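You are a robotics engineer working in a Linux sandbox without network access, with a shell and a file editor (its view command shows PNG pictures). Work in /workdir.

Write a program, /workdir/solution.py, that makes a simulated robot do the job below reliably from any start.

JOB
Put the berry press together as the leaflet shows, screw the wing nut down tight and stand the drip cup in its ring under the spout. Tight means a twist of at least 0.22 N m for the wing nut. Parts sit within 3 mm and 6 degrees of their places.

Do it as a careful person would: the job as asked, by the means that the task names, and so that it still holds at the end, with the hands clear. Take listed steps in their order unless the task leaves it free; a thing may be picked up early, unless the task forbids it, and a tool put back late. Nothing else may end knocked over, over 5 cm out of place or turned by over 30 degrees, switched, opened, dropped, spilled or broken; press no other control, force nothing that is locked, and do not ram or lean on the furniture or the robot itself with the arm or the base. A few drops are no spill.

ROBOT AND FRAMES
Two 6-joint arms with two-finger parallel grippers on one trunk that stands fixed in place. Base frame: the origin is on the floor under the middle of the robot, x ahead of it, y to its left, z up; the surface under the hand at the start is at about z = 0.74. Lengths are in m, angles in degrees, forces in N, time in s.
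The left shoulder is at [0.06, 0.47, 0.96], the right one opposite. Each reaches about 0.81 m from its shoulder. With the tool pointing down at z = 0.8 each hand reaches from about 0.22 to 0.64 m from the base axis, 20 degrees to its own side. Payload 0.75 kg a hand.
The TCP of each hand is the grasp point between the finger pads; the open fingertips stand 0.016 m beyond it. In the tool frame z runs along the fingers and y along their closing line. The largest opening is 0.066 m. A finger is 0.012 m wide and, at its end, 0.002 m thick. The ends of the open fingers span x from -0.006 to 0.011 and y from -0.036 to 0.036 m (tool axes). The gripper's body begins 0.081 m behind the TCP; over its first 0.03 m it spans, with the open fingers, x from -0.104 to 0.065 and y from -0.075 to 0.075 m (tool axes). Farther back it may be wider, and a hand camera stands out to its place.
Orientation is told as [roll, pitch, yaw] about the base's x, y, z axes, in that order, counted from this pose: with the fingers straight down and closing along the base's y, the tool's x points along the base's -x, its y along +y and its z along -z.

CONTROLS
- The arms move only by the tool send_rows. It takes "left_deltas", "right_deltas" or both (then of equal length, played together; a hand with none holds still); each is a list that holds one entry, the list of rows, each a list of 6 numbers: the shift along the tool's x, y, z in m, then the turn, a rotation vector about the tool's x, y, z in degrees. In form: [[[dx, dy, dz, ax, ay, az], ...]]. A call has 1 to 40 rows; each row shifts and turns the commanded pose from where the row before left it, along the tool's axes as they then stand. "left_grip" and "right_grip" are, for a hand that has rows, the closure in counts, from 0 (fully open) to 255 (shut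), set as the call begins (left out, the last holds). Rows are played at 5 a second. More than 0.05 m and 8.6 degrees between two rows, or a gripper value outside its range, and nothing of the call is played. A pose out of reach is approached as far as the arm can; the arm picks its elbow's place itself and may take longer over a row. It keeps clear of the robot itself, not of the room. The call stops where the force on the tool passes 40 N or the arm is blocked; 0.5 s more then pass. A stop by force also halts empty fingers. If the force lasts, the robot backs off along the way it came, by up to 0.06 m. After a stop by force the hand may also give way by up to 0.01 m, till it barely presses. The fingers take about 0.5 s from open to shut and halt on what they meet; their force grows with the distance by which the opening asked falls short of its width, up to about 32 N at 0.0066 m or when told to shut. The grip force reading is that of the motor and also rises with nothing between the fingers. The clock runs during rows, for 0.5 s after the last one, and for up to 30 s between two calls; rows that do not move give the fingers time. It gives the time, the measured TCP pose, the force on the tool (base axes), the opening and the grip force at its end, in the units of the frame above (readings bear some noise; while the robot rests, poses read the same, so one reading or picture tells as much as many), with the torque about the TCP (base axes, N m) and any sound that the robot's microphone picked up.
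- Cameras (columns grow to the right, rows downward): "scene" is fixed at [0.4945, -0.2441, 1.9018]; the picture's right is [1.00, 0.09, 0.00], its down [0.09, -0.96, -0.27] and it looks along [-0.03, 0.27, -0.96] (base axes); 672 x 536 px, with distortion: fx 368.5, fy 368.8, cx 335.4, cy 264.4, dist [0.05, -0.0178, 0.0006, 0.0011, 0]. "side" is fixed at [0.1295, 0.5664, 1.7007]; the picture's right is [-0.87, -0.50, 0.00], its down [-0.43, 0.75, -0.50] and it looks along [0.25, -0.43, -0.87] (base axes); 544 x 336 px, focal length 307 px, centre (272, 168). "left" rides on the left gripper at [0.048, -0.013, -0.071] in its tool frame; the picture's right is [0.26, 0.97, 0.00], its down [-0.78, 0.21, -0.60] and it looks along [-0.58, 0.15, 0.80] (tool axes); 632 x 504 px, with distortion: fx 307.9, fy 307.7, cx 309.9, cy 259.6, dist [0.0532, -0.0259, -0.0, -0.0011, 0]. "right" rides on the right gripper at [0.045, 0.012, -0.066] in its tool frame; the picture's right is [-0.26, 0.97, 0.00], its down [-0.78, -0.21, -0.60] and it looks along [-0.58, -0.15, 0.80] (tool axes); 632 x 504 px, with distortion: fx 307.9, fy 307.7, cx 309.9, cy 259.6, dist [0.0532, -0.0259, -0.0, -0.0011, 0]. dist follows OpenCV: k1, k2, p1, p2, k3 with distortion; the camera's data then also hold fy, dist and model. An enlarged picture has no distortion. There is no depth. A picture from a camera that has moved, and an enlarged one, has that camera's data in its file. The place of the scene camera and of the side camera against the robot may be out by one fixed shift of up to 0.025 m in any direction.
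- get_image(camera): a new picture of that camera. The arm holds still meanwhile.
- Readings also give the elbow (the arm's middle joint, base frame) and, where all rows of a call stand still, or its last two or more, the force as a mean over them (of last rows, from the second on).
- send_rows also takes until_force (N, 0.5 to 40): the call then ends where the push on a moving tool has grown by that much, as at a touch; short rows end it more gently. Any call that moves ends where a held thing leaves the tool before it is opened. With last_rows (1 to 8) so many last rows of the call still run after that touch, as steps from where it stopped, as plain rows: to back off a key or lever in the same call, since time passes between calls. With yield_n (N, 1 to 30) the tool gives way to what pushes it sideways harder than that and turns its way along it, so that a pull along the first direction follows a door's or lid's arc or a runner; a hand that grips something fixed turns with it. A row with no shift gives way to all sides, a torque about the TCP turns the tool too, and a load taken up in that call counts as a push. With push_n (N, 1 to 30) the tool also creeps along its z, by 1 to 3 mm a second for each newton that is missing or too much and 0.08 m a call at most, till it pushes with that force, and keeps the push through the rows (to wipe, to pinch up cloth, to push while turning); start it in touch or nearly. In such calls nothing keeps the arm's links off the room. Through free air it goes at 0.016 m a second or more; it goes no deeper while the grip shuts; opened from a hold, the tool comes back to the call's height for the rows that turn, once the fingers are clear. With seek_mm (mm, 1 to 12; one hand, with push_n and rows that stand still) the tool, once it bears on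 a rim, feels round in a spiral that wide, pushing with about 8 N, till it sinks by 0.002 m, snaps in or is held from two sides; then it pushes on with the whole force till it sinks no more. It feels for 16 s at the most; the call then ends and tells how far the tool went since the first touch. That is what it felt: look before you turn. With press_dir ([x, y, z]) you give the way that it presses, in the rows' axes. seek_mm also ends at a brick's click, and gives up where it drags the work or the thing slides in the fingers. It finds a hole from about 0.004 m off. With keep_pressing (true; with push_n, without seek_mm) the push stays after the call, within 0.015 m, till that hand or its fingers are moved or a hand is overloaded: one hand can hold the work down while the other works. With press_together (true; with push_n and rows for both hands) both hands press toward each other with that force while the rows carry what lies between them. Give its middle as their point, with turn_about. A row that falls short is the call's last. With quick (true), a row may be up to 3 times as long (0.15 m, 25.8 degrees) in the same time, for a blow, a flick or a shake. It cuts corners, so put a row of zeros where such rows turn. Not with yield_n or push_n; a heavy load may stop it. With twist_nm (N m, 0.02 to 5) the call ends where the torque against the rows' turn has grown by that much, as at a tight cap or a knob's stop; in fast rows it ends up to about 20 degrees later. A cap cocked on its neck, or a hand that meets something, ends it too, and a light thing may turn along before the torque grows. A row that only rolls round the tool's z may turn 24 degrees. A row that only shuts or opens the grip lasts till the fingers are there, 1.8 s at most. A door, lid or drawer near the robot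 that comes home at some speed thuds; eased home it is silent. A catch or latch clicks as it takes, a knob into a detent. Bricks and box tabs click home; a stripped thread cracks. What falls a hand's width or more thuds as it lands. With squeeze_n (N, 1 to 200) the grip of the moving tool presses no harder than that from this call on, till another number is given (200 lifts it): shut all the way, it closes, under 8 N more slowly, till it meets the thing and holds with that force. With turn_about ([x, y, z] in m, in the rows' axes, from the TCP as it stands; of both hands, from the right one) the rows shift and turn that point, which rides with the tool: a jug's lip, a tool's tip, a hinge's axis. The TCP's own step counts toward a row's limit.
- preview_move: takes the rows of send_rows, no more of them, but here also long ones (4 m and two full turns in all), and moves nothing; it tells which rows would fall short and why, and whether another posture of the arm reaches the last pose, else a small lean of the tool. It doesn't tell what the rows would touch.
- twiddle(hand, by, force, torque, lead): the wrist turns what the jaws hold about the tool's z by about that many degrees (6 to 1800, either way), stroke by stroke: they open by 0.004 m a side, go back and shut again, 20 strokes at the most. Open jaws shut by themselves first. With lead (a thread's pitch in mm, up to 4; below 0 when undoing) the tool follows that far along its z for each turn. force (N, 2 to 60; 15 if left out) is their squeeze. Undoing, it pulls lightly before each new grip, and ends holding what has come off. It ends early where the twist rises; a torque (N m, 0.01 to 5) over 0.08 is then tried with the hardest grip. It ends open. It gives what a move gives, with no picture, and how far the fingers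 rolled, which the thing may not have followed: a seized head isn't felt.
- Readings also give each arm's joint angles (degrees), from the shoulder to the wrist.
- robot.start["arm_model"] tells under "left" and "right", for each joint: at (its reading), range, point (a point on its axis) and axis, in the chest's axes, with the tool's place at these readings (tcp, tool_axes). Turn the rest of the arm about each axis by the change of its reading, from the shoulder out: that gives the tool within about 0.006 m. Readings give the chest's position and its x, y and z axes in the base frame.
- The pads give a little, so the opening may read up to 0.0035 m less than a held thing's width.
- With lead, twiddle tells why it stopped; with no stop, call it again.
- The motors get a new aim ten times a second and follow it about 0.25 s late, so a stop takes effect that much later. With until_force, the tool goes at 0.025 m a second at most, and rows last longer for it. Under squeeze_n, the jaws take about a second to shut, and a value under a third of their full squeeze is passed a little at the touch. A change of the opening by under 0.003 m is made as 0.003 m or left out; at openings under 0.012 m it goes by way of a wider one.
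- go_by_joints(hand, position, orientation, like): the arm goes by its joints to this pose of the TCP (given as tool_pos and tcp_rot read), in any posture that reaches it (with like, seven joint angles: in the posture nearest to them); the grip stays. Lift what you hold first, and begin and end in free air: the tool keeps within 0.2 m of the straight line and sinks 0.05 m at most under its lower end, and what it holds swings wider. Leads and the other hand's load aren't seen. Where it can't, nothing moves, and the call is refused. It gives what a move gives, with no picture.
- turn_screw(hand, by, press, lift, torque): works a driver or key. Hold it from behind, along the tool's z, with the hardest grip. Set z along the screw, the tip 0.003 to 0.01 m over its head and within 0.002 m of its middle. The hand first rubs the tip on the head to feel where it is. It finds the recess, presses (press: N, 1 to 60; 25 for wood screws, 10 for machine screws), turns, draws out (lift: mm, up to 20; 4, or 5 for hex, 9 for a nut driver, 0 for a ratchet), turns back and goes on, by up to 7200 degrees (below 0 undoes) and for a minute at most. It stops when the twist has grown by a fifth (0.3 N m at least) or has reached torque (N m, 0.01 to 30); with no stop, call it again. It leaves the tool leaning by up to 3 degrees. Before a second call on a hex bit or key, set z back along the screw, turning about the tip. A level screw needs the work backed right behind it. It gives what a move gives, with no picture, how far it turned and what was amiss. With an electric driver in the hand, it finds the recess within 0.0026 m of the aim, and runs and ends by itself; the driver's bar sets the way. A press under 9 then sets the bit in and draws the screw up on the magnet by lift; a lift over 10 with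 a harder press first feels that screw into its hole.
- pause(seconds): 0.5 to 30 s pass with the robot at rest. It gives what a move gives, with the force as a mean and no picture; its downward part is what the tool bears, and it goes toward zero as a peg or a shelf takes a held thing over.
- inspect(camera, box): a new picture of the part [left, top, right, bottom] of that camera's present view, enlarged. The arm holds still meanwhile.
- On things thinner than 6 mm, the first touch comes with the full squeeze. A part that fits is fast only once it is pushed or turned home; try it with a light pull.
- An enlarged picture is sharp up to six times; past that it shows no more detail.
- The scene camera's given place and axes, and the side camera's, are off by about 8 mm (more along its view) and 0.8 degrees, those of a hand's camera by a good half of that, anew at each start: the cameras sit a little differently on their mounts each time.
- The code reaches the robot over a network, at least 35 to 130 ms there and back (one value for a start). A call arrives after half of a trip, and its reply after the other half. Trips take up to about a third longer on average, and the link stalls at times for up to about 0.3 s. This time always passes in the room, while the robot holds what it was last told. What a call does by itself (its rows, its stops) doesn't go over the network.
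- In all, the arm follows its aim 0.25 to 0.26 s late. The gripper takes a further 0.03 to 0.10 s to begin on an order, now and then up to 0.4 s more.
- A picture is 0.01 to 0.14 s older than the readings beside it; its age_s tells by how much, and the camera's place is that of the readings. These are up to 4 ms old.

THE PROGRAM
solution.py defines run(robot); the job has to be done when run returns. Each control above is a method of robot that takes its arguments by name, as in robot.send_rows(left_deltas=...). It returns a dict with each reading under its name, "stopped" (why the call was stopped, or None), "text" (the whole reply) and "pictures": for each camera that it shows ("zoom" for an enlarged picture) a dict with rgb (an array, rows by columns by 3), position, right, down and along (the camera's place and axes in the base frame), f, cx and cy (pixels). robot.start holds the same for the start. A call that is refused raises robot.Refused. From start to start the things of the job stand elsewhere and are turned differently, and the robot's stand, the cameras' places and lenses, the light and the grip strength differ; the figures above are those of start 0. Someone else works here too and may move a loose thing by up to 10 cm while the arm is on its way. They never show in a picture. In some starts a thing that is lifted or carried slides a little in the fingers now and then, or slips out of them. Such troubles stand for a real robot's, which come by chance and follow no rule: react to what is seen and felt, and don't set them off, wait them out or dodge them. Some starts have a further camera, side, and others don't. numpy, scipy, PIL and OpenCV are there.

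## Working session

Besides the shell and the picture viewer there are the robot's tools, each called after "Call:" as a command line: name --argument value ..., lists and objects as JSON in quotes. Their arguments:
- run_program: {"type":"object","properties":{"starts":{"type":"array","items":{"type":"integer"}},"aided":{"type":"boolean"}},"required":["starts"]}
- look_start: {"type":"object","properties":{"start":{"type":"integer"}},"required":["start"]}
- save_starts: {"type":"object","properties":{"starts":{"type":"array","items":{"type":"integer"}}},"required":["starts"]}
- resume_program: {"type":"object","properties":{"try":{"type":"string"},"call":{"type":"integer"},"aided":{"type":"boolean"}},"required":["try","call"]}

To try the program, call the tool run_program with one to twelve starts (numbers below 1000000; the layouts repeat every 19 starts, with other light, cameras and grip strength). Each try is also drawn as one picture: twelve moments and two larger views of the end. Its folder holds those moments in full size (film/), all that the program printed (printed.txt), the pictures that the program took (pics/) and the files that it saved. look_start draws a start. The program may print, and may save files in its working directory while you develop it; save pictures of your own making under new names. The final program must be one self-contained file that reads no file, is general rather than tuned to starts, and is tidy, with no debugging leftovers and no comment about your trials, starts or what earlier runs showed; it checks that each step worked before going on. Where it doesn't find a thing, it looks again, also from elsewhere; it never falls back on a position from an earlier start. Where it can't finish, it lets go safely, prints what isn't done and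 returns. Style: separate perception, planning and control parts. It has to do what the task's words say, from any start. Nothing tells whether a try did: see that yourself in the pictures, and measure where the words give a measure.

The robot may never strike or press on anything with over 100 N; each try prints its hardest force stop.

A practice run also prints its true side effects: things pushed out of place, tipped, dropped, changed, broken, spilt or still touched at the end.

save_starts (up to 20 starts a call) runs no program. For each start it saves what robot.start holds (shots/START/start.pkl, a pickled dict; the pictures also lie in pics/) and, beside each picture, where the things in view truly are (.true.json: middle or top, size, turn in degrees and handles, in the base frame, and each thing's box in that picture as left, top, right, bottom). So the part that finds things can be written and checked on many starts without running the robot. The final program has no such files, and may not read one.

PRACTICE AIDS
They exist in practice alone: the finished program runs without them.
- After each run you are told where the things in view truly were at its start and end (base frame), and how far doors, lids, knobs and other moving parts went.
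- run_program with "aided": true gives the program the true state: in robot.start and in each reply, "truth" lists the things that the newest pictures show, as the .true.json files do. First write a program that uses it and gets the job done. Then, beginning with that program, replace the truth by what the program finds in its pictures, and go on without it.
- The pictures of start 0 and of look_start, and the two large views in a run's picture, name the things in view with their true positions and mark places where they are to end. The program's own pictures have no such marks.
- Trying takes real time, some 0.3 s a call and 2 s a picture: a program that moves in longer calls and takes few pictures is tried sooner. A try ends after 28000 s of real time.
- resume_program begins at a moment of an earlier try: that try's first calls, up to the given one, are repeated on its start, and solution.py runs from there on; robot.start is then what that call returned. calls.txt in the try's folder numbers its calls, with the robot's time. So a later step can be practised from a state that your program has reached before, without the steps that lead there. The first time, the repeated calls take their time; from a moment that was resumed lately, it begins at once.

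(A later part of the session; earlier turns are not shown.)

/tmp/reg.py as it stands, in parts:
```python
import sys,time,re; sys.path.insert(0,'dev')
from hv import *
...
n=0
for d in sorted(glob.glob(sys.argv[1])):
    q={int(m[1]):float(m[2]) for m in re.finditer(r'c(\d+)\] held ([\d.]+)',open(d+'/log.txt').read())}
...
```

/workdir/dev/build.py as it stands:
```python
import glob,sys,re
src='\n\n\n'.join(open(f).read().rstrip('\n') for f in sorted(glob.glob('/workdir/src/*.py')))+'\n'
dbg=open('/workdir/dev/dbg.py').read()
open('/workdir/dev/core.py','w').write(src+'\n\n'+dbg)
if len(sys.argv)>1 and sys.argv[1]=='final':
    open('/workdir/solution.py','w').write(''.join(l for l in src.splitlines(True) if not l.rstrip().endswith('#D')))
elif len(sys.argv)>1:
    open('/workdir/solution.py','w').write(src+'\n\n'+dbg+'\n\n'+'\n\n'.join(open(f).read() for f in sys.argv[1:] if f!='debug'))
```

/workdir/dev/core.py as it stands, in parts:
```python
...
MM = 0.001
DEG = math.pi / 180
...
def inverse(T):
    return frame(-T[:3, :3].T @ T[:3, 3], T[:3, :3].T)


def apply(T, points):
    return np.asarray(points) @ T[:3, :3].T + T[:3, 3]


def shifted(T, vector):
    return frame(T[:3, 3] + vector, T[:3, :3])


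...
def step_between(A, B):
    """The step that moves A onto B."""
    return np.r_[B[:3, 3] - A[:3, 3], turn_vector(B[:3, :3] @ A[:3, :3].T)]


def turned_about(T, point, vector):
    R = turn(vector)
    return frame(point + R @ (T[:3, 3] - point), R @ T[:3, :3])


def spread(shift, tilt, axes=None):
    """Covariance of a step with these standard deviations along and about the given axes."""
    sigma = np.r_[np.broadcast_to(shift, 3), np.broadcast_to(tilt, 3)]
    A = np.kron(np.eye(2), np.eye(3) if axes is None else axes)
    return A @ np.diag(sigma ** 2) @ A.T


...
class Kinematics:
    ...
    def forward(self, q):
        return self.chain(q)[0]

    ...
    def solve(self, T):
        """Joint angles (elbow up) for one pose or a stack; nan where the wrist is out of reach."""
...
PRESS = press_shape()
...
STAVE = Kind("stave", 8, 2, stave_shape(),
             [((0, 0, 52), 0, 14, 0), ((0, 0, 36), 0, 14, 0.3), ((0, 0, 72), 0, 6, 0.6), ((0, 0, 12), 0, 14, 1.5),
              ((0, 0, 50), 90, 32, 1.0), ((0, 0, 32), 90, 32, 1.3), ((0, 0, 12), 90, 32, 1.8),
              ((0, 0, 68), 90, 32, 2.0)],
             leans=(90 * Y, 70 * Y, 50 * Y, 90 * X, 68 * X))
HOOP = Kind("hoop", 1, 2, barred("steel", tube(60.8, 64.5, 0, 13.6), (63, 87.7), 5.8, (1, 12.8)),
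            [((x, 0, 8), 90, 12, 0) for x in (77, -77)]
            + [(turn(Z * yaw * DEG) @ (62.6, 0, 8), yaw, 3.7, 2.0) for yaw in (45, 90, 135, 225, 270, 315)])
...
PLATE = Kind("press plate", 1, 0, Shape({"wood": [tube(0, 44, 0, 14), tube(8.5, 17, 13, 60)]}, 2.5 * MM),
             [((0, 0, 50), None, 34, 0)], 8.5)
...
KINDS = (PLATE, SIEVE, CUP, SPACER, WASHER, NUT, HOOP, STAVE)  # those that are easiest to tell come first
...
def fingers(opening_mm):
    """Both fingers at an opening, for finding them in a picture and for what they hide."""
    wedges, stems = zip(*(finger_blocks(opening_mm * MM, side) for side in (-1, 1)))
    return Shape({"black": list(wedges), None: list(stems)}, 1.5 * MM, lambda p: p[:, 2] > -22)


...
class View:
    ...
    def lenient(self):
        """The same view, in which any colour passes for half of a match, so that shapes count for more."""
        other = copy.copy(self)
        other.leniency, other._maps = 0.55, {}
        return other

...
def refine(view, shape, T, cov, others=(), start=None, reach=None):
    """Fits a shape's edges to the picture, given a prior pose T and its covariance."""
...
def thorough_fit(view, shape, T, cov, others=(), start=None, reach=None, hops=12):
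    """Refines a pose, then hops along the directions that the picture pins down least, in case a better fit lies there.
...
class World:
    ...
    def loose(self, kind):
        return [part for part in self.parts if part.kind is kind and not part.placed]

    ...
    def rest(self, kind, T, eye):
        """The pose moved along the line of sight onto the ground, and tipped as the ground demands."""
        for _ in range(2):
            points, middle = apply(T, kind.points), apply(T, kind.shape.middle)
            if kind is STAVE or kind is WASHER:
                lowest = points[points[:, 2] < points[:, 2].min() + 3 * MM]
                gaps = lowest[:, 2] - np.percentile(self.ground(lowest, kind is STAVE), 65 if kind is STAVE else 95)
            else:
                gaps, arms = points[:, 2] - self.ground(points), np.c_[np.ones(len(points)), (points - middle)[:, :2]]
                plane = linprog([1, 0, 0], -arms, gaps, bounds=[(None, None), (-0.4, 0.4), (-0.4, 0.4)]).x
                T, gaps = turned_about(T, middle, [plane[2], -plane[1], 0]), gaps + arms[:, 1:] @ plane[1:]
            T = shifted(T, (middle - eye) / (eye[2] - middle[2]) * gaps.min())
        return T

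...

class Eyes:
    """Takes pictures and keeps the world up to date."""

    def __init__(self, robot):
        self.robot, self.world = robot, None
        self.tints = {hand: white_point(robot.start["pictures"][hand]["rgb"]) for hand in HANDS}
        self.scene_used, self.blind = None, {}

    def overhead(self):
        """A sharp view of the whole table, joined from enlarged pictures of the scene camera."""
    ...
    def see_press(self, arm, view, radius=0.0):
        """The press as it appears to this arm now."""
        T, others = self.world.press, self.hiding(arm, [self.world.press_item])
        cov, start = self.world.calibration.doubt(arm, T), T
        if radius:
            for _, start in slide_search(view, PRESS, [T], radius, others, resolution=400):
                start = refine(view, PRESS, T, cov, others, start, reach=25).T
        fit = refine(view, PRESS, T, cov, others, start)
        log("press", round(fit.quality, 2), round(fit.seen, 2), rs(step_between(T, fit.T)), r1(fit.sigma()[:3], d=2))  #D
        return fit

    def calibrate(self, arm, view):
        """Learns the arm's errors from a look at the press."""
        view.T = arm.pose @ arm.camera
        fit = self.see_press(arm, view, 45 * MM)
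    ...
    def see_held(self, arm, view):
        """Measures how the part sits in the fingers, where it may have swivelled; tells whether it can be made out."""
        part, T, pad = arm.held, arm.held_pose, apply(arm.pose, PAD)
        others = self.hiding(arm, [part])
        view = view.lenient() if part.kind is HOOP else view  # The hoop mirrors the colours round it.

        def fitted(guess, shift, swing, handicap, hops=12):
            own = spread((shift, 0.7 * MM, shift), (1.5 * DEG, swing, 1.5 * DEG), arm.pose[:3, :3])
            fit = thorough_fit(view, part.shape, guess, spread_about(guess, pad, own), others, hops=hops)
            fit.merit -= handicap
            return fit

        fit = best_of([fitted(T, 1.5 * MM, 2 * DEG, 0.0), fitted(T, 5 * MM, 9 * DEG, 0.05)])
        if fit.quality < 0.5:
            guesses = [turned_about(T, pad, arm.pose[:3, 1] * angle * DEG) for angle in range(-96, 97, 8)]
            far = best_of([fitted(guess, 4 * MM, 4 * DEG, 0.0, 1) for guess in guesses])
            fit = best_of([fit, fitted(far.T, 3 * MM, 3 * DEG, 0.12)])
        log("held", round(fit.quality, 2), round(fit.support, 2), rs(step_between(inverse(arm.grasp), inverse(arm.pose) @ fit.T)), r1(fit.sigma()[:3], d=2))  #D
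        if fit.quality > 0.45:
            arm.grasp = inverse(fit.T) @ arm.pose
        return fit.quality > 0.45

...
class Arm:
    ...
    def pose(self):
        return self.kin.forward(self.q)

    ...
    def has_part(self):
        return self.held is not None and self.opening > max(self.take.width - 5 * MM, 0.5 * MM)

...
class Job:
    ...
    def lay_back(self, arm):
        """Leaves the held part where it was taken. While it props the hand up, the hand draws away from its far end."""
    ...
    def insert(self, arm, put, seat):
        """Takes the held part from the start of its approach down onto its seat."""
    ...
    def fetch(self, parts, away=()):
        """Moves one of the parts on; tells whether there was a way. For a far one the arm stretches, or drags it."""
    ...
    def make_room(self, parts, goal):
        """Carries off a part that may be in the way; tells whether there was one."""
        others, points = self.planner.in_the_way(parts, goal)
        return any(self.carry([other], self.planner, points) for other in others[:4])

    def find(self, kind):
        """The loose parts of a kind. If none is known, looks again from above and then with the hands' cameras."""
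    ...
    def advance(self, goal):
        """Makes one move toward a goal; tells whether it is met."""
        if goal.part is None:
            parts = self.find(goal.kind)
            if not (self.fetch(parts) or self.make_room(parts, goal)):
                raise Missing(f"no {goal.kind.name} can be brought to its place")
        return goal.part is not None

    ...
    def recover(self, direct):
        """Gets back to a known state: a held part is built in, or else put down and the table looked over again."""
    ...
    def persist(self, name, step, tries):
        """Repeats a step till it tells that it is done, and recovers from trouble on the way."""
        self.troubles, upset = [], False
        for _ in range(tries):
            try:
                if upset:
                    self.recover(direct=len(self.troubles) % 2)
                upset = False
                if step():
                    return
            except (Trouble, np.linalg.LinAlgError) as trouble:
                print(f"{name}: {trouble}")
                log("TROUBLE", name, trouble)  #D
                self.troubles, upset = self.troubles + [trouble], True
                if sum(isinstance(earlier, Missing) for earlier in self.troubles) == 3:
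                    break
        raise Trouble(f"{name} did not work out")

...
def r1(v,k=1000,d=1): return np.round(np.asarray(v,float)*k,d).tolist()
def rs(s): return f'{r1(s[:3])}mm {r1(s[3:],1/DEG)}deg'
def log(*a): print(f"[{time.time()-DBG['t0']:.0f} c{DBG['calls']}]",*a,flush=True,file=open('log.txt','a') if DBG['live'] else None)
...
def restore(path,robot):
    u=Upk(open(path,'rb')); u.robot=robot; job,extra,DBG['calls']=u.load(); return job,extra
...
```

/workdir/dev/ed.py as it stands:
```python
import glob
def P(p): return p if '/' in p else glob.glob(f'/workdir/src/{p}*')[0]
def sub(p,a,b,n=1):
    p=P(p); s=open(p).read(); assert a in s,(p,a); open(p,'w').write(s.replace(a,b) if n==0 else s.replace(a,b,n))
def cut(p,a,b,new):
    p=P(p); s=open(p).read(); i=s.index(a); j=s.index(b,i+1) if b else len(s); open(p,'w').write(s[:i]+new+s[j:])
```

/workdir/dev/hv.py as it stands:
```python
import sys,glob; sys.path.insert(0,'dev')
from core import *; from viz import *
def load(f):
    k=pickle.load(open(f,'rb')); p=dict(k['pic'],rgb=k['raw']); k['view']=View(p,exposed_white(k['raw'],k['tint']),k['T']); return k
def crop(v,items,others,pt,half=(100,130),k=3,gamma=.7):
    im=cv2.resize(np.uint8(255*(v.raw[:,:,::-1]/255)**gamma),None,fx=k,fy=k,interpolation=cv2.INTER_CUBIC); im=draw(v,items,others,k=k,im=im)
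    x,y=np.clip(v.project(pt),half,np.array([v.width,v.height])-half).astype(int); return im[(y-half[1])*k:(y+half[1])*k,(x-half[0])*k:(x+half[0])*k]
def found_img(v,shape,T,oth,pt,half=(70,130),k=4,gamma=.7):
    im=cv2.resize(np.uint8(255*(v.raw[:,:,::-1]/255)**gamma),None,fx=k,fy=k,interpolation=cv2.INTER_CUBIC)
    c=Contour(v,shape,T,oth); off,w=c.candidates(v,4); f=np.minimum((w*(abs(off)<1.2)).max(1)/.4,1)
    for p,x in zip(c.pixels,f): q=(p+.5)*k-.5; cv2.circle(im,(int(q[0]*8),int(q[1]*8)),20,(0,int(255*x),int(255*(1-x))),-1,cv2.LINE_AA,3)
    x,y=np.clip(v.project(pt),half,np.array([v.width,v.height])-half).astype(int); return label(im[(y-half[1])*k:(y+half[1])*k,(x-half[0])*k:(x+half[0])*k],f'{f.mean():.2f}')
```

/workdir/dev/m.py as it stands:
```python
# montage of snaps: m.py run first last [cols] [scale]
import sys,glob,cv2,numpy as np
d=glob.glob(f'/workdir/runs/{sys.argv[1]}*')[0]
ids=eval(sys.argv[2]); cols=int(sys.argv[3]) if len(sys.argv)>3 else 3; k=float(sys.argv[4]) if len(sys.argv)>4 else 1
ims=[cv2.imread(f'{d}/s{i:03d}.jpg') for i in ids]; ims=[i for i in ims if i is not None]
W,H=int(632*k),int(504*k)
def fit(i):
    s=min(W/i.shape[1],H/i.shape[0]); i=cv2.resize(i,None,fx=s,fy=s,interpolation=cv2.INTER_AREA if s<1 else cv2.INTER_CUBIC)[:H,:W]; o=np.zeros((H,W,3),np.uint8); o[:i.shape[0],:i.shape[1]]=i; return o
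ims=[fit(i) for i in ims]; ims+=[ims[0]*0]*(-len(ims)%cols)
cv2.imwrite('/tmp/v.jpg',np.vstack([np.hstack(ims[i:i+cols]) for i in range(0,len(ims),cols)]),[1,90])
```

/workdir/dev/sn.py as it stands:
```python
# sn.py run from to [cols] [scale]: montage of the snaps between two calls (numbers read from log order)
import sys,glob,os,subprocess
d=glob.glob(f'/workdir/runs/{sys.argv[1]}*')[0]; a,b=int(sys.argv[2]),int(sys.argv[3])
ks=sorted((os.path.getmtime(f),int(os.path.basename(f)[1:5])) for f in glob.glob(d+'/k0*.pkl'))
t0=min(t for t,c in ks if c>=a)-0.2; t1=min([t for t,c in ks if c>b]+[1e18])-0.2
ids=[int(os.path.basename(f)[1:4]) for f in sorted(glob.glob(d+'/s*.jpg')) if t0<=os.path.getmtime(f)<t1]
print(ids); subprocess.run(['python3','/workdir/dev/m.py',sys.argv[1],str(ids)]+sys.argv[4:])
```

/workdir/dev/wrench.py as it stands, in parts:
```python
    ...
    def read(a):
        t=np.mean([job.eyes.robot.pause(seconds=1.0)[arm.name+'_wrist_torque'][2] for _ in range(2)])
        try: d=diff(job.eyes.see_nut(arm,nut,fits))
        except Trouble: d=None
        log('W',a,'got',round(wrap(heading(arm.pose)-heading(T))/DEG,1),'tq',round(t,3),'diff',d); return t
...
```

```bash
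cd /workdir && sleep 100; cat /tmp/r1.txt; grep -n "\] press\|offsets\|mount" runs/069_start77/log.txt | head -24 | cut -c1-170; python3 dev/sn.py 069_start77 100 106 3 1
```

```text
3:[91 c26] mount left 0.98 [6.1, -2.4, -2.4]mm [-0.1, 0.2, 0.4]deg
4:[91 c26] press 0.85 0.8 [10.1, -5.2, -6.3]mm [1.2, 0.3, 1.8]deg [0.31, 0.22, 0.31]
5:[91 c26] offsets left [-0.4, -2.2, 2.1, -0.2, -1.0, 0.3] [-66.0, 7.0, 100.0, 26.0, 62.0, -5.0]
6:[91 c26] press 0.45 0.75 [-9.4, -24.7, 7.9]mm [0.1, 0.8, -1.7]deg [0.26, 0.5, 0.38]
7:[91 c26] offsets left [-0.4, -2.2, 2.1, -0.2, -1.0, 0.3] [-16.0, 49.0, 60.0, -63.0, 94.0, -52.0]
8:[91 c26] press 0.86 0.83 [-12.3, -15.2, 1.4]mm [-0.6, 1.5, -0.8]deg [0.18, 0.29, 0.3]
9:[91 c26] offsets left [0.5, -2.1, 2.4, -0.1, -2.4, 1.5] [-35.0, 3.0, 113.0, -38.0, 27.0, -146.0]
10:[105 c38] mount right 1.0 [3.1, -3.8, -6.0]mm [-0.2, 0.2, 0.2]deg
11:[105 c38] press 0.88 0.75 [-2.1, -10.3, 2.6]mm [0.5, -0.8, -1.2]deg [0.28, 0.24, 0.26]
12:[105 c38] offsets right [-0.3, 1.1, -1.7, 0.8, 0.2, -1.7] [68.0, 24.0, 76.0, -25.0, 70.0, 4.0]
13:[105 c38] press 0.9 0.82 [9.6, -6.1, 2.5]mm [-0.0, -1.1, -0.7]deg [0.17, 0.13, 0.2]
14:[105 c38] offsets right [0.2, 1.2, -1.8, 0.4, 0.9, -0.8] [42.0, 17.0, 100.0, 57.0, 31.0, 71.0]
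15:[105 c38] press 0.74 0.8 [1.3, -3.8, -1.5]mm [0.1, -0.4, 0.1]deg [0.21, 0.15, 0.22]
16:[105 c38] offsets right [0.3, 0.8, -1.2, 0.5, 0.7, -0.5] [35.0, 41.0, 50.0, 24.0, 77.0, -130.0]
25:[125 c54] press 0.74 0.11 [-0.2, -0.5, -0.5]mm [-0.1, -0.0, -0.1]deg [0.57, 0.35, 0.4]
28:[129 c57] press 0.8 0.1 [-0.2, -0.5, -0.6]mm [-0.1, -0.0, -0.0]deg [0.57, 0.35, 0.36]
51:[153 c82] press 0.88 0.41 [-0.3, -0.4, -0.6]mm [0.0, -0.2, 0.0]deg [0.13, 0.12, 0.06]
61:[174 c101] press 0.5 0.41 [2.0, -6.3, 2.5]mm [-0.5, -0.7, 0.4]deg [0.2, 0.2, 0.17]
64:[177 c104] press 0.47 0.42 [1.8, -5.9, 2.6]mm [-0.3, -0.3, 0.6]deg [0.21, 0.2, 0.17]
66:[179 c105] press 0.47 0.43 [1.8, -6.0, 2.8]mm [-0.4, -0.4, 0.5]deg [0.21, 0.2, 0.17]
70:[185 c110] press 0.5 0.42 [1.8, -6.3, 2.4]mm [-0.6, -0.4, 0.6]deg [0.21, 0.21, 0.18]
72:[187 c111] press 0.47 0.42 [2.0, -6.5, 2.5]mm [-0.8, -0.3, 0.6]deg [0.22, 0.21, 0.18]
94:[263 c158] press 0.46 0.42 [1.5, -6.4, 2.0]mm [-0.5, -0.4, 0.7]deg [0.22, 0.21, 0.19]
96:[265 c159] press 0.46 0.42 [1.6, -6.5, 1.9]mm [-0.5, -0.3, 0.6]deg [0.22, 0.21, 0.19]
[15, 16, 17]
```

View /tmp/v.jpg

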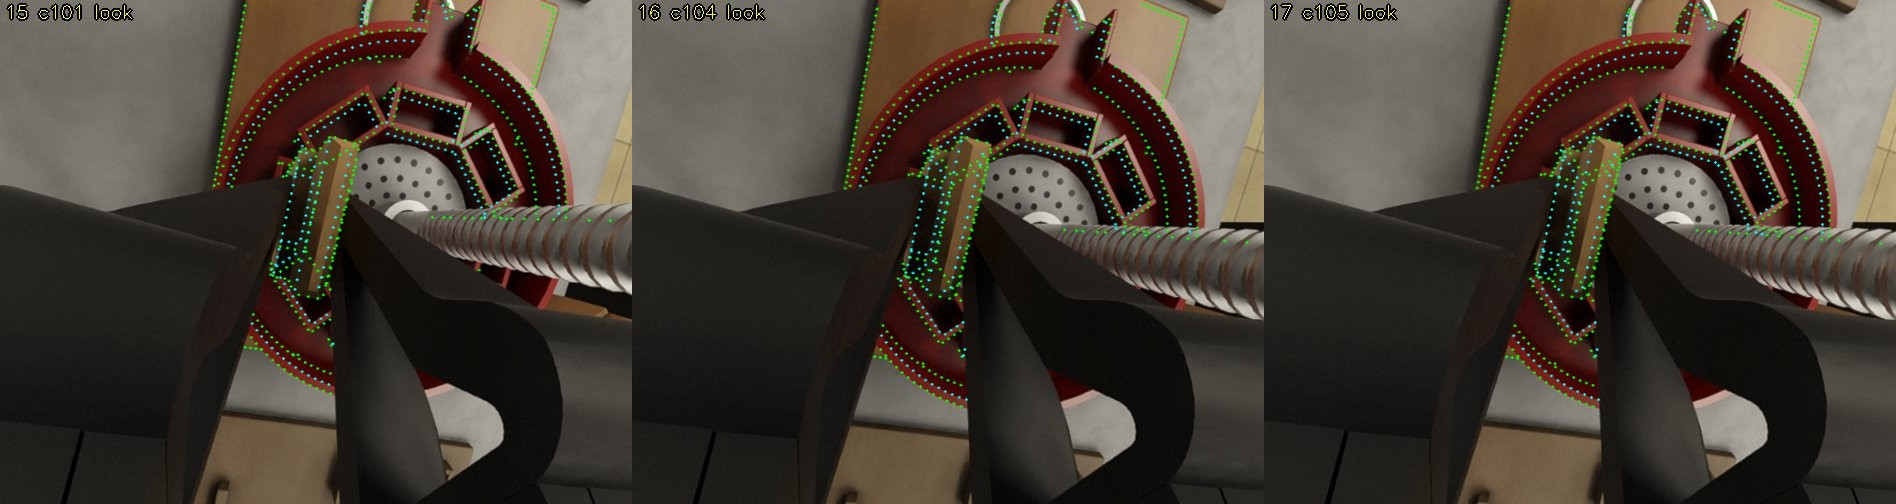

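```bash
cd /workdir && export OMP_NUM_THREADS=1 && cat > /tmp/a77.py <<'E'
import sys,time; sys.path.insert(0,'dev')
from hv import *
ims=[]
for n in (101,105,158,216):
    f=f'runs/069_start77/k{n:04d}_look.pkl'
    try: k=load(f)
    except Exception: continue
    v=k['view']; pose=k['pose']; T=k['press']
    others=[(fingers(round(k['opening']/MM)),pose),(STAVE.shape,k['P'])]
    cov=spread(4*MM,1*DEG)
    a=refine(v,PRESS,T,cov,others); b=refine(v.lenient(),PRESS,T,cov,others); c=thorough_fit(v.lenient(),PRESS,T,cov,others); d=refine(v,PRESS,T,cov,others,c.T,4)
    for x in (a,b,c,d): print(n,round(x.quality,2),round(x.support,2),rs(step_between(T,x.T)),r1(apply(inverse(T),apply(x.T,[0,0,.08])))) 
    if n==105:
        ims.append(found_img(v,PRESS,a.T,others,apply(T,[0,0,.05]),(210,200),2,1)); ims.append(found_img(v.lenient(),PRESS,c.T,others,apply(T,[0,0,.05]),(210,200),2,1))
cv2.imwrite('/tmp/v.jpg',np.hstack(ims[:2]))
E
python3 /tmp/a77.py; cat /tmp/r1.txt; pgrep -f reg.py
```

```text
101 0.75 0.75 [0.2, -1.4, 3.7]mm [0.4, 0.6, -0.4]deg [2.0, 1.0, 83.7]
101 0.88 0.86 [0.2, -1.3, 3.8]mm [0.4, 0.6, -0.4]deg [2.0, 1.0, 83.7]
101 0.88 0.86 [0.2, -1.3, 3.8]mm [0.4, 0.6, -0.4]deg [2.0, 1.0, 83.7]
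101 0.74 0.75 [0.2, -1.4, 3.7]mm [0.4, 0.6, -0.4]deg [2.0, 1.0, 83.7]
105 0.76 0.75 [0.3, -1.5, 3.8]mm [0.3, 0.3, -0.5]deg [2.0, 0.7, 83.7]
105 0.88 0.85 [0.3, -1.5, 3.8]mm [0.4, 0.3, -0.5]deg [2.0, 0.7, 83.7]
105 0.87 0.86 [0.4, -1.6, 3.7]mm [0.3, 0.2, -0.5]deg [2.0, 0.7, 83.7]
105 0.76 0.75 [0.3, -1.5, 3.7]mm [0.3, 0.3, -0.5]deg [2.0, 0.7, 83.7]
158 0.74 0.74 [0.4, -1.3, 4.1]mm [0.4, 0.2, -0.6]deg [1.8, 0.7, 84.1]
158 0.87 0.85 [0.4, -1.2, 4.1]mm [0.4, 0.2, -0.6]deg [1.8, 0.7, 84.1]
158 0.87 0.85 [0.4, -1.2, 4.1]mm [0.4, 0.2, -0.6]deg [1.8, 0.7, 84.1]
158 0.74 0.74 [0.4, -1.3, 4.1]mm [0.4, 0.2, -0.6]deg [1.8, 0.7, 84.1]
18312
18314
```

View /tmp/v.jpg

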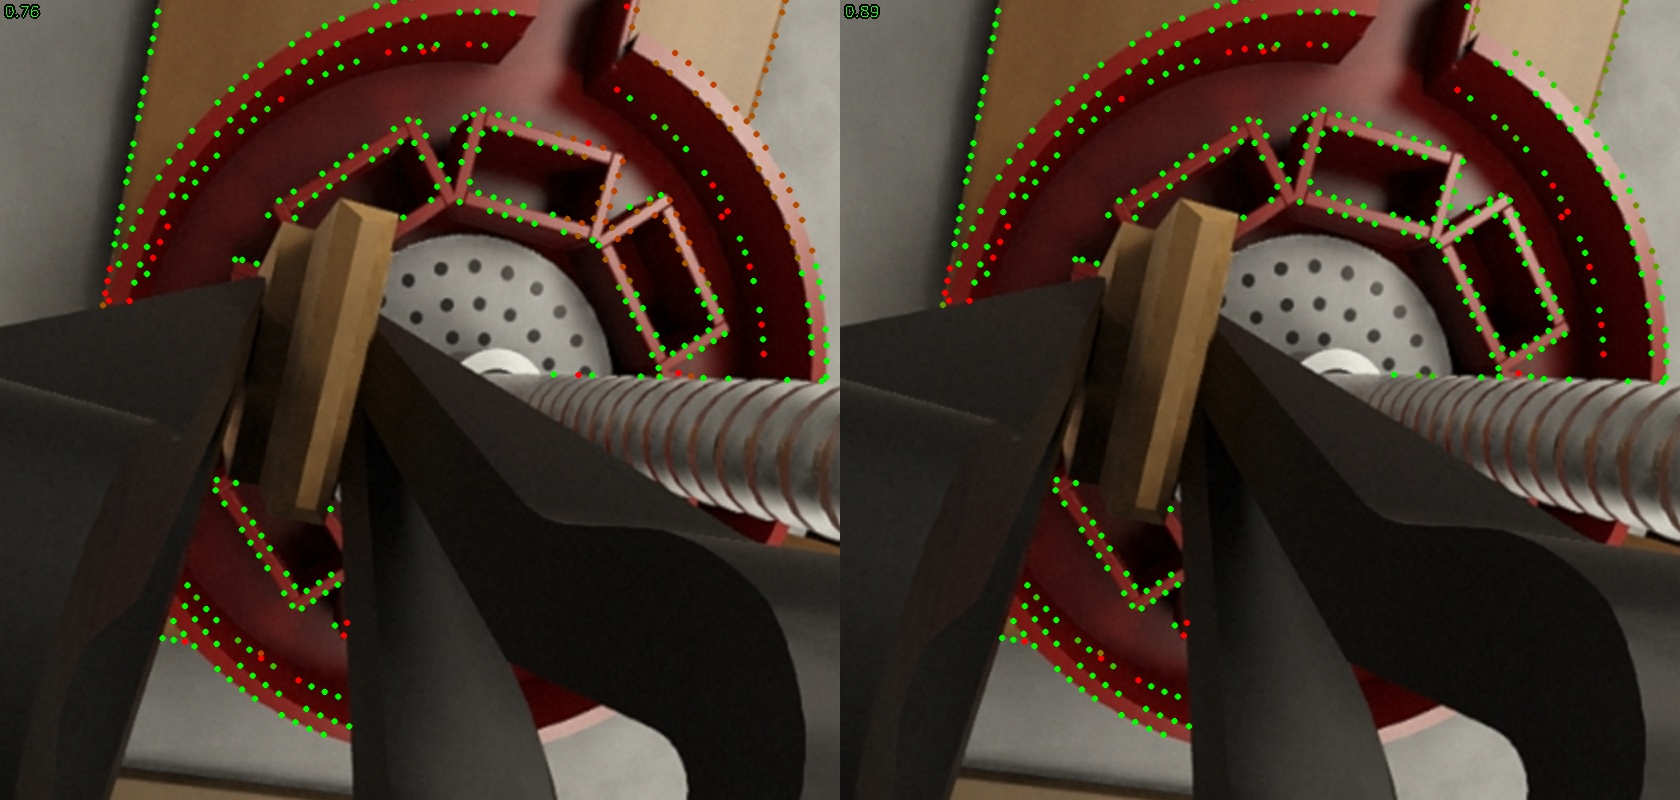

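```bash
cd /workdir && cat src/35_calibration.py; cat src/50_arm.py; grep -h "\] press" runs/06[09]*/log.txt runs/05[19]*/log.txt | awk '{q=$4; s=$5; b=(q<0.5)?"<.5":(q<0.6)?"<.6":(q<0.65)?"<.65":(q<0.7)?"<.7":">.7"; c[b" seen"((s<0.15)?"low":"ok")]++} END{for(k in c) print k,c[k]}' | sort
```

```text
class Calibration:
    """Kalman filter for the errors of the joints' readings and of the scene camera's place.

    Its state also holds the pose of the press, which serves as the common landmark.
    """

    PARTS = {"left": slice(0, 6), "right": slice(6, 12), "scene": slice(12, 18), "press": slice(18, 24)}
    UNMODELLED = (1.5 * MM, 0.45 * DEG)

    def __init__(self, scene, press):
        self.offsets = {hand: np.zeros(6) for hand in HANDS}
        self.scene, self.press = scene, press
        joints = np.diag((np.array([1.2, 1.2, 1.2, 2.5, 2.0, 1.5]) * DEG) ** 2)
        self.cov = block_diag(joints, joints, spread(15 * MM, 1 * DEG),
                              spread((40 * MM, 40 * MM, 1 * MM), (0.05 * DEG, 0.05 * DEG, 6 * DEG)))

    def sensitivity(self, arm, T, own):
        """How a body at T seems to move, seen from an arm or the scene camera, per error of the state."""
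        H = np.zeros((6, 24))
        if arm is None:
            name, origin, J = "scene", self.scene[:3, 3], np.eye(6)
        else:
            name, origin, J = arm.name, arm.pose[:3, 3], arm.kin.jacobian(arm.q)
        H[:, self.PARTS[name]] = -lever(T[:3, 3] - origin) @ J
        if own is None:
            H[:, self.PARTS["press"]] = np.eye(6)
        return H

    def doubt(self, arm, T, own=None):
        """Covariance of the apparent pose of the press, or of another body whose own covariance is given."""
        H = self.sensitivity(arm, T, own)
        cov = H @ self.cov @ H.T + (0 if own is None else own)
        if arm is None:
            return cov + spread(0.3 * MM, 0.2 * DEG)
        return cov + spread_about(T, arm.pose[:3, 3], spread(*self.UNMODELLED))

    def learn(self, arm, fit, T, own=None):
        """Takes in a fit that had T and its doubt() as the prior."""
        prior = self.doubt(arm, T, own)
        gain = self.cov @ self.sensitivity(arm, T, own).T @ np.linalg.inv(prior)
        change = gain @ step_between(T, fit.T)
        self.cov = self.cov - gain @ (prior - fit.cov) @ gain.T
        for hand in HANDS:
            self.offsets[hand] = self.offsets[hand] + change[self.PARTS[hand]]
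        self.scene = moved(self.scene, change[self.PARTS["scene"]])
        self.press = moved(self.press, change[self.PARTS["press"]])
# ======================================================================================
# Control: moving one arm
# ======================================================================================

class Arm:
    """Moves one arm along paths of true joint angles.

    The joints are soft and stick, so each motor is aimed a little ahead of its joint:
    by half its dead band toward where it is going, and by a learnt sag.
    """

    HALF_BAND = np.array([0.08, 0.75, 0.40, 0.25, 0.18, 0.22]) * DEG

    def __init__(self, robot, name):
        self.robot, self.name = robot, name
        self.kin = Kinematics(robot.start["arm_model"][name], robot.start["chest position"])
        self.calibration, self.limits = None, (self.kin.low + 1.7 * DEG, self.kin.high - 1.7 * DEG)
        self._note(robot.start)
        self.command, self.aim = self.read_pose, self.kin.solve(self.read_pose)
        self.camera = inverse(self.read_pose) @ camera_frame(robot.start["pictures"][name])
        self.sag, self.side, self.adrift = np.zeros(6), np.zeros(6), False
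        self.held, self.take, self.grasp, self.strength = None, None, None, 0.0

    def _note(self, reply):
        self.read_pose = tool_frame(reply[self.name + "_tool_pos"], reply[self.name + "_tcp_rot"])
        self.opening, self.force = reply[self.name + "_width"], np.array(reply[self.name + "_contact_force"])
        self.torque, self.squeeze = np.array(reply[self.name + "_wrist_torque"]), reply[self.name + "_gripper_force"]
        self.joint_readings = list(reply[self.name + "_joint angles"])

    @property
    def offsets(self):
        return np.zeros(6) if self.calibration is None else self.calibration.offsets[self.name]

    @property
    def q(self):
        fine = self.kin.solve(self.read_pose)
        return (self.kin.joints(self.joint_readings) if np.isnan(fine).any() else fine) + self.offsets

    @property
    def pose(self):
        return self.kin.forward(self.q)

    @property
    def aimed_q(self):
        return self.aim + self.offsets

    @property
    def aimed_pose(self):
        return self.kin.forward(self.aimed_q)

    @property
    def held_pose(self):
        return self.pose @ inverse(self.grasp)

    def _send(self, commands, rest, **options):
        rows = []
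        for T in commands:
            step, self.command = inverse(self.command) @ T, T
            rows.append([*step[:3, 3].tolist(), *(turn_vector(step[:3, :3]) / DEG).tolist()])
        rows += [[0.0] * 6] * rest
        for first in range(0, len(rows), 40):
            try:
                reply = self.robot.send_rows(**{self.name + "_deltas": [rows[first:first + 40]]}, **options)
            except self.robot.Refused as refusal:
                self._resync()
                raise Trouble(f"the {self.name} arm refused a move: {refusal}") from refusal
            self._note(reply)
            if reply["stopped"] or "out of reach" in reply["text"]:
                log("STOP", reply["text"][:400])  #D
                self._resync()
                raise Trouble(f"the {self.name} arm stopped: {reply['stopped'] or 'out of reach'}")

    def _resync(self):
        """Takes up the command from where the arm is, after it has not done what was sent."""
        self.command, self.aim = self.read_pose, self.q - self.offsets
        self.sag, self.side, self.adrift = np.zeros(6), np.zeros(6), True

    def anchor(self):
        """Makes the command exactly known again after a stop, by an absolute move on the spot in free air."""
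        if self.adrift:
            angles = Rotation.from_matrix(self.command[:3, :3] @ TOOL_DOWN).as_euler("xyz", degrees=True)
            before = self.read_pose  #D
            with contextlib.suppress(self.robot.Refused):
                self._note(self.robot.go_by_joints(hand=self.name, position=self.command[:3, 3].tolist(),
                                                   orientation=angles.tolist(), like=self.joint_readings))
                self.adrift = False
            log("anchor", rs(step_between(before, self.read_pose)), rs(step_between(self.command, self.read_pose)))  #D

    def follow(self, path, stride=30 * MM, free=True, rest=3):
        """Goes through a list of joint vectors, at most a stride for each row.

        In free air, unless folded up, the arm learns its sag from where it ends, and on a long way also shortly before.
        """
        path = np.asarray(path) - self.offsets
        if np.isnan(path).any():
            raise Trouble(f"the {self.name} arm cannot reach")
        rows = self._paced(self.aim, path, stride)
        if free and len(rows) * stride > 0.2:
            self._play(rows[:-3], free, rest)
            rows = self._paced(self.aim, rows[-3:], stride)
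        self._play(rows, free, rest)

    def _play(self, rows, free, rest):
        commands, anchor = [], self.q - self.offsets if free else self.aim
        for q in rows:
            going = np.abs(q - anchor) > 0.12 * DEG
            self.side, anchor = np.where(going, np.sign(q - anchor), self.side), np.where(going, q, anchor)
            commands.append(self.kin.forward(np.clip(q + self.sag + self.side * self.HALF_BAND, *self.limits)))
        self.aim = rows[-1]
        self._send(self._within_limits(commands), rest)
        if free:
            miss = self.aimed_q - self.q
            if np.linalg.norm(self.miss(self.aimed_pose, PAD)) > 14 * MM: log("  miss", self.name, r1(self.miss(self.aimed_pose, PAD)), r1(miss, 1 / DEG), r1(self.sag, 1 / DEG), r1(self.q, 1 / DEG, 0))  #D
            if np.linalg.norm(self.miss(self.aimed_pose, PAD)) > 55 * MM:
                self._resync()
                raise Trouble(f"the {self.name} arm did not get there")
            if self.kin.outreach(self.aim) > 0.18:
                self.sag = np.clip(self.sag + 0.7 * miss, -3.5 * DEG, 3.5 * DEG)

    def _paced(self, start, path, stride):
        """Joint vectors, one for each row, that start and end gently."""
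        fine = [start]
        for q in path:
            count = int(np.abs(q - fine[-1]).max() / (3 * DEG)) + 1
            fine += list(np.linspace(fine[-1], q, count + 1)[1:])
        fine = np.array(fine)
        places = np.array([self.kin.forward(q)[:3, 3] for q in fine])
        lengths = np.maximum(np.linalg.norm(np.diff(places, axis=0), axis=1),
                             np.abs(np.diff(fine, axis=0)).max(1) * 0.2) + 1e-9
        marks = np.r_[0, np.cumsum(lengths)]
        speeds = np.ones(math.ceil(marks[-1] / stride) + (marks[-1] > stride))
        speeds[[0, -1]] = 0.5
        wanted = np.cumsum(speeds) / speeds.sum() * marks[-1]
        return np.stack([np.interp(wanted, marks, joint) for joint in fine.T], 1)

    def _within_limits(self, commands):
        """Splits the steps that are longer than a row may be."""
        result = []
        for T in commands:
            last = result[-1] if result else self.command
            step = step_between(last, T)
            count = int(max(np.linalg.norm(step[:3]) / (48 * MM), np.linalg.norm(step[3:]) / (8.4 * DEG))) + 1
            result += [moved(last, step * (k + 1) / count) for k in range(count)]
        return result

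    def straight(self, poses):
        """Whether the joints can follow a dense row of poses."""
        path = self.kin.solve(np.array(poses))
        return np.all(np.abs(np.diff(path, axis=0)) < 30 * DEG) and self.kin.margin(path[1:]).min() > -2 * DEG

    def through(self, poses, stride=12 * MM, free=True, rest=3):
        """Goes on straight lines through the poses."""
        fine = [self.aimed_pose]
        for T in poses:
            fine += between(fine[-1], T, 8 * MM)
        if not self.straight(fine):
            raise Trouble(f"the {self.name} arm cannot reach")
        self.follow(self.kin.solve(np.array(fine[1:])), stride, free, rest)

    def miss(self, T, point):
        """How far a point that rides with the tool is from where it would be at pose T."""
        return apply(self.pose, point) - apply(T, point)

    def friction(self):
        """Feels in free air what the joints add to the force reading: its mean, and its swing with the direction."""
        start, forces = self.aimed_pose, []
        outward = unit((start[:3, 3] - self.kin.shoulder) * [1, 1, 0])
        for distance in (-12, 3, 9, -5, -11):
            self.through([shifted(start, distance * MM * outward)], free=False)
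            forces.append(self.force)
        log("friction", r1(forces, 1))  #D
        return np.mean(forces[1:], axis=0), (np.sum(forces[3:], axis=0) - np.sum(forces[1:3], axis=0)) / 4

    def twist(self):
        """The torque about the vertical that the tool meets, reckoned half from all joints and half from the last."""
        axis = self.pose[:3, 2]
        return (self.torque[2] + self.torque @ axis / axis[2]) / 2

    def is_caught(self):
        """Whether something holds the hand well off its aim."""
        return np.linalg.norm(self.miss(self.aimed_pose, PAD)) > 8 * MM and np.linalg.norm(self.force) > 15

    def has_part(self):
        return self.held is not None and self.opening > max(self.take.width - 5 * MM, 0.5 * MM)

    def holding_at(self, seat, height=0.0):
        """The tool's pose that holds the part at a height over a seat."""
        return shifted(seat, height * Z) @ self.grasp

    def height_over(self, seat):
        return self.held_pose[2, 3] - seat[2, 3]

    def lower(self, seat, bottom, stride=4 * MM):
        """Lowers the held part step by step toward a height over a seat, till something bears it.

        Returns the height reached. The lightly held cup may slide in the fingers rather than stall the hand.
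        """
        aimed, unloaded = (self.aimed_pose @ inverse(self.grasp) - seat)[2, 3], self.force[2]
        for height in np.linspace(aimed, bottom, max(1, math.ceil((aimed - bottom) / stride)) + 1)[1:]:
            before = self.height_over(seat)
            self.through([self.holding_at(seat, height)], stride / 2, free=False)
            lag, load = self.height_over(seat) - height, self.force[2] - unloaded
            stalled = before - self.height_over(seat) < 0.3 * stride
            sliding = self.held.kind is CUP and lag > 3.5 * MM and load > 7.5
            log("   lower", r1([height, lag]), round(load, 1))  #D
            if lag > 11 * MM or sliding or stalled and (lag > 6 * MM or lag > 2.5 * MM and load > 6):
                break
        return self.height_over(seat)

    def set_opening(self, opening):
        counts = int(np.clip(round(255 * (1 - opening / FULL_OPENING)), 0, 255))
        self._send([], 3, **{self.name + "_grip": counts})

    def close(self, kind, width):
        """Shuts the fingers on a part, the last millimetres gently. The thin cup is held lightly."""
        self.set_opening(width + 4 * MM)
        self._send([], 7, squeeze_n=12 if kind is CUP else 200, **{self.name + "_grip": 255})
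        self.strength = max(self.strength, self.squeeze)

    def release(self, hold):
        """Opens the fingers and withdraws them the way that a hold has room for."""
        self.held = None
        self.set_opening(hold.opening)
        self.through([shifted(self.aimed_pose, APPROACH * hold.room)], free=False)
<.5 seenlow 52
<.5 seenok 37
<.6 seenlow 7
<.6 seenok 23
<.65 seenlow 18
<.65 seenok 39
<.7 seenlow 17
<.7 seenok 84
>.7 seenlow 139
>.7 seenok 919
```

```bash
cd /workdir && export OMP_NUM_THREADS=1 && sed -i "s/for d in sorted(glob.glob(sys.argv\[1\])):/for d in sorted(os.path.dirname(f) for f in glob.glob(sys.argv[1]+'\/log.txt')):/; s/^import sys,time,re/import os,sys,time,re/" /tmp/reg.py && cat > /tmp/reg2.py <<'E'
import os,sys,time,re; sys.path.insert(0,'dev')
from hv import *
NAME={k.name:k for k in KINDS}
n=0
for d in sorted(os.path.dirname(f) for f in glob.glob(sys.argv[1]+'/log.txt')):
    q={int(m[1]):(float(m[2]),float(m[3])) for m in re.finditer(r'c(\d+)\] press ([\d.]+) ([\d.]+)',open(d+'/log.txt').read())}; shown=0
    for f in sorted(glob.glob(d+'/k*_look.pkl')):
        c=int(f.split('/k')[-1][:4])
        if q.get(c,(1,1))[0]>=0.68 or q[c][1]<.05 or shown>5: continue
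        k=load(f); v=k['view']; pose=k['pose']; T=k['press']; kind=NAME[k['kind']]
        others=[(fingers(round(k['opening']/MM)),pose),(kind.shape,k['P'])]
        a=refine(v,PRESS,T,spread(.3*MM,.1*DEG),others)
        b=thorough_fit(v,PRESS,T,spread(4*MM,1.2*DEG),others,hops=4); n+=1
        e=apply(inverse(T),apply(b.T,[0,0,.1]))-[0,0,.1]
        if b.quality>a.quality+.05: shown+=1; print(d[5:],c,kind.name[:6],q[c],round(a.quality,2),round(b.quality,2),r1(e),flush=True)
print(n)
E
timeout 300 python3 /tmp/reg2.py 'runs/0[56]*' 2>&1 | head -50; cat /tmp/r1.txt; timeout 250 python3 /tmp/reg.py 'runs/06*' | cut -c1-150 | head -30
```

```text
059_start84 105 stave (0.58, 0.05) 0.53 0.61 [-1.3, 1.8, -0.7]
069_start77 101 stave (0.5, 0.41) 0.54 0.75 [2.1, 1.2, 3.7]
069_start77 104 stave (0.47, 0.42) 0.48 0.77 [2.0, 0.6, 3.7]
069_start77 105 stave (0.47, 0.43) 0.47 0.76 [2.1, 0.8, 3.7]
069_start77 110 stave (0.5, 0.42) 0.49 0.74 [2.1, 0.8, 3.9]
069_start77 111 stave (0.47, 0.42) 0.46 0.75 [2.2, 0.7, 4.1]
069_start77 158 stave (0.46, 0.42) 0.45 0.75 [1.9, 0.8, 4.1]
63
065_start72 217 stave 0.7 0.43 0.54 0.52 [55.7, -3.7, 21.2]mm [4.0, 48.3, 0.2]deg
069_start88 354 stave 0.5 0.63 0.98 0.99 [6.3, 0.0, -8.9]mm [-0.5, -8.9, 0.2]deg
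069_start88 357 stave 0.59 0.66 0.95 0.95 [7.8, -0.0, -11.0]mm [-0.1, -10.6, 0.0]deg
069_start88 360 stave 0.59 0.64 0.98 0.99 [8.0, 0.2, -11.2]mm [-0.5, -10.4, 0.0]deg
069_start88 571 press plate 0.33 0.27 0.8 0.88 [1.2, 0.0, -27.9]mm [-0.1, 5.4, -0.4]deg
069_start88 572 press plate 0.3 0.29 0.8 0.87 [1.2, 0.0, -27.9]mm [-0.1, 5.4, -0.2]deg
069_start88 578 press plate 0.22 0.23 0.86 0.92 [1.0, 0.1, -27.9]mm [-0.1, 5.3, -0.1]deg
069_start88 581 press plate 0.22 0.23 0.83 0.93 [1.0, 0.0, -27.9]mm [-0.1, 5.3, 0.1]deg
069_start88 598 press plate 0.33 0.29 0.81 0.86 [1.0, 0.0, -28.0]mm [-0.1, 5.2, -0.5]deg
069_start88 599 press plate 0.29 0.29 0.79 0.86 [1.0, 0.0, -28.0]mm [-0.1, 5.2, -0.2]deg
069_start88 605 press plate 0.24 0.23 0.48 0.51 [-0.6, 0.4, -30.6]mm [-0.1, -7.0, -0.1]deg
069_start88 608 press plate 0.22 0.23 0.86 0.92 [0.9, 0.0, -27.9]mm [-0.1, 5.1, -0.1]deg
069_start88 625 press plate 0.28 0.28 0.8 0.87 [0.9, 0.0, -28.0]mm [-0.1, 5.2, -0.2]deg
069_start88 626 press plate 0.28 0.29 0.79 0.86 [0.9, 0.0, -27.9]mm [-0.1, 5.2, -0.3]deg
069_start88 632 press plate 0.21 0.22 0.87 0.92 [0.8, 0.1, -27.9]mm [-0.1, 5.1, -0.1]deg
069_start88 635 press plate 0.24 0.25 0.84 0.93 [0.8, 0.0, -27.9]mm [-0.1, 5.1, 0.1]deg
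069_start88 652 press plate 0.33 0.28 0.79 0.85 [0.8, 0.0, -28.0]mm [-0.1, 5.1, -0.4]deg
069_start88 653 press plate 0.28 0.31 0.46 0.42 [6.3, -4.3, 19.6]mm [3.9, 14.2, 0.1]deg
069_start88 659 press plate 0.22 0.21 0.83 0.92 [0.7, 0.1, -27.9]mm [-0.1, 5.0, 0.0]deg
069_start88 662 press plate 0.22 0.25 0.5 0.53 [-0.3, 0.2, -29.3]mm [0.1, -2.2, 0.0]deg
069_start88 679 press plate 0.32 0.31 0.79 0.85 [0.7, 0.0, -28.0]mm [-0.1, 5.1, -0.4]deg
069_start88 680 press plate 0.36 0.29 0.79 0.85 [0.7, 0.0, -28.0]mm [-0.1, 5.1, -0.4]deg
069_start88 686 press plate 0.23 0.24 0.49 0.51 [-0.5, 0.2, -29.9]mm [1.2, -4.2, 0.1]deg
069_start88 689 press plate 0.24 0.25 0.85 0.94 [0.6, 0.0, -27.9]mm [-0.1, 5.0, 0.1]deg
069_start88 706 press plate 0.33 0.29 0.8 0.86 [0.7, 0.0, -27.9]mm [-0.0, 5.2, -0.5]deg
069_start88 707 press plate 0.33 0.31 0.8 0.85 [0.7, 0.0, -27.9]mm [-0.0, 5.2, -0.5]deg
069_start88 713 press plate 0.24 0.24 0.86 0.94 [0.5, 0.1, -27.9]mm [-0.1, 5.1, -0.1]deg
069_start88 716 press plate 0.25 0.25 0.87 0.94 [0.5, 0.0, -27.9]mm [-0.1, 5.1, -0.0]deg
069_start88 733 press plate 0.31 0.3 0.78 0.85 [0.6, 0.0, -27.9]mm [-0.0, 5.2, -0.4]deg
069_start88 734 press plate 0.31 0.28 0.78 0.86 [0.6, 0.0, -27.9]mm [-0.0, 5.2, -0.5]deg
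```

```bash
cd /workdir && pkill -f reg.py; cp -r src src_069 && cat > /tmp/p.py <<'E'
import sys; sys.path.insert(0,'dev')
from ed import *
sub('38','''        """The press as it appears to this arm now."""''','''        """The press as it appears to this arm now. A poor fit gets a second, freer try."""''')
sub('38','''        fit = refine(view, PRESS, T, cov, others, start)
        log("press"''','''        fit = refine(view, PRESS, T, cov, others, start)
        if fit.quality < 0.6 and fit.seen > 0.15:
            freer = thorough_fit(view, PRESS, fit.T, spread(4 * MM, 1.2 * DEG), others, hops=4)
            log("freer", round(fit.quality, 2), round(freer.quality, 2), rs(step_between(fit.T, freer.T)))  #D
            if freer.quality > fit.quality + 0.1:
                fit = refine(view, PRESS, T, cov, others, freer.T, 4)
        log("press"''')
sub('38','''        """Measures how the part sits in the fingers, where it may have swivelled; tells whether it can be made out."""''',
'''        """Measures how the part sits in the fingers, where it may swivel or slide; tells whether it can be made out."""''')
sub('38','''        if fit.quality < 0.5:
            guesses = [turned_about(T, pad, arm.pose[:3, 1] * angle * DEG) for angle in range(-96, 97, 8)]
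''','''        if fit.quality < (0.5 if part.kind is HOOP else 0.7):
            guesses = [turned_about(shifted(T, slide * T[:3, 2]), pad, angle * arm.pose[:3, 1])
                       for angle, slide in HELD_MOVES]
''')
sub('38','''class Eyes:
''','''# Swivels between the fingers, and slides along its own axis, at which a held part is looked for.
HELD_MOVES = np.array([*itertools.product(range(-96, 97, 8), [0]),
                       *itertools.product(range(-16, 17, 8), range(-28, 29, 8))]) * [DEG, MM]


class Eyes:
''')
sub('60','''        """Makes one move toward a goal; tells whether it is met."""
        if goal.part is None:
            parts = self.find(goal.kind)
            if not (self.fetch(parts) or self.make_room(parts, goal)):
''','''        """Makes one move toward a goal; tells whether it is met. A part that cannot be got may be a false sighting."""
        if goal.part is None:
            parts = self.find(goal.kind)
            if not (self.fetch(parts) or self.make_room(parts, goal)):
                self.world.letdowns += parts
''')
sub('60','''for earlier in self.troubles) == 3:''','''for earlier in self.troubles) == 4:''')
sub('60','''        for _ in range(2):
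            with contextlib.suppress(Trouble):
                if self.active is not None and self.active.has_part():
                    self.recover(direct=False)
''','''        for set_down in (lambda: self.recover(direct=False), lambda: self.lay_back(self.active)) * 2:
            with contextlib.suppress(Trouble):
                if self.active is not None and self.active.has_part():
                    set_down()
''')
E
python3 /tmp/p.py && cat dev/e_full.py && python3 dev/build.py && export OMP_NUM_THREADS=1 && cat > /tmp/a77.py <<'E'
import sys,time; sys.path.insert(0,'dev')
from hv import *
import core
core.log=print
job,ex=restore('runs/069_start77/ck0038_ready.pkl' if os.path.exists('runs/069_start77/ck0038_ready.pkl') else glob.glob('runs/069_start77/ck*ready.pkl')[0],None)
arm=job.arms['left']
for n in (101,105,158):
    k=load(f'runs/069_start77/k{n:04d}_look.pkl'); v=k['view']; pose=k['pose']
    arm.read_pose=arm.kin.forward(arm.kin.solve(pose)-arm.offsets); arm.opening=k['opening']
    arm.held=job.world.loose(STAVE)[0]; arm.grasp=inverse(k['P'])@pose
    job.eyes.see_press(arm,v)
job,ex=restore(glob.glob('runs/069_start88/ck*ready.pkl')[0],None); arm=job.arms['left']
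for n,kind in ((354,STAVE),(571,PLATE),(605,PLATE),(653,PLATE)):
  for arm in job.arms.values():
    k=load(f'runs/069_start88/k{n:04d}_look.pkl'); v=k['view']; pose=k['pose']
    if np.abs(inverse(pose)@v.T-arm.camera).max()>.002: continue
    arm.read_pose=arm.kin.forward(arm.kin.solve(pose)-arm.offsets); arm.opening=k['opening']
    arm.held=job.world.loose(kind)[0]; arm.grasp=inverse(k['P'])@pose; t=time.time()
    job.eyes.see_held(arm,v); print(time.time()-t)
E
sed -i '1s/import sys/import os,sys/' /tmp/a77.py; python3 /tmp/a77.py
```

```text
import traceback
plain_run=run
def run(robot):
    DBG['keep']=True
    try: plain_run(Spy(robot))
    except Exception: log(traceback.format_exc()); print('EXC')
    import resource; log('cpu',time.process_time(),'MB',resource.getrusage(0).ru_maxrss/1024)
freer 0.5 0.75 [0.2, -1.4, 3.7]mm [0.4, 0.6, -0.4]deg
press 0.74 0.39 [2.1, -7.7, 6.2]mm [-0.1, -0.1, 0.1]deg [0.15, 0.14, 0.14]
freer 0.47 0.76 [0.3, -1.5, 3.7]mm [0.3, 0.3, -0.5]deg
press 0.76 0.41 [2.1, -7.6, 6.5]mm [-0.1, -0.1, 0.1]deg [0.15, 0.14, 0.13]
freer 0.46 0.75 [0.4, -1.3, 4.1]mm [0.4, 0.2, -0.6]deg
press 0.74 0.42 [1.9, -7.7, 6.1]mm [-0.1, -0.1, 0.1]deg [0.15, 0.14, 0.15]
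held 0.99 0.98 [6.3, 0.0, -8.9]mm [-0.5, -8.9, 0.2]deg [0.11, 0.08, 0.05]
5.6617820262908936
held 0.87 0.84 [1.2, 0.0, -27.9]mm [-0.1, 5.4, -0.0]deg [0.06, 0.06, 0.07]
6.827745199203491
held 0.92 0.91 [0.9, 0.1, -27.9]mm [-0.1, 5.1, -0.0]deg [0.06, 0.05, 0.07]
5.401165008544922
held 0.86 0.83 [0.8, 0.0, -28.0]mm [-0.1, 5.1, -0.0]deg [0.05, 0.06, 0.07]
4.83741569519043
```

```bash
cd /workdir && python3 dev/build.py dev/e_full.py
```

```text
(no output)
```

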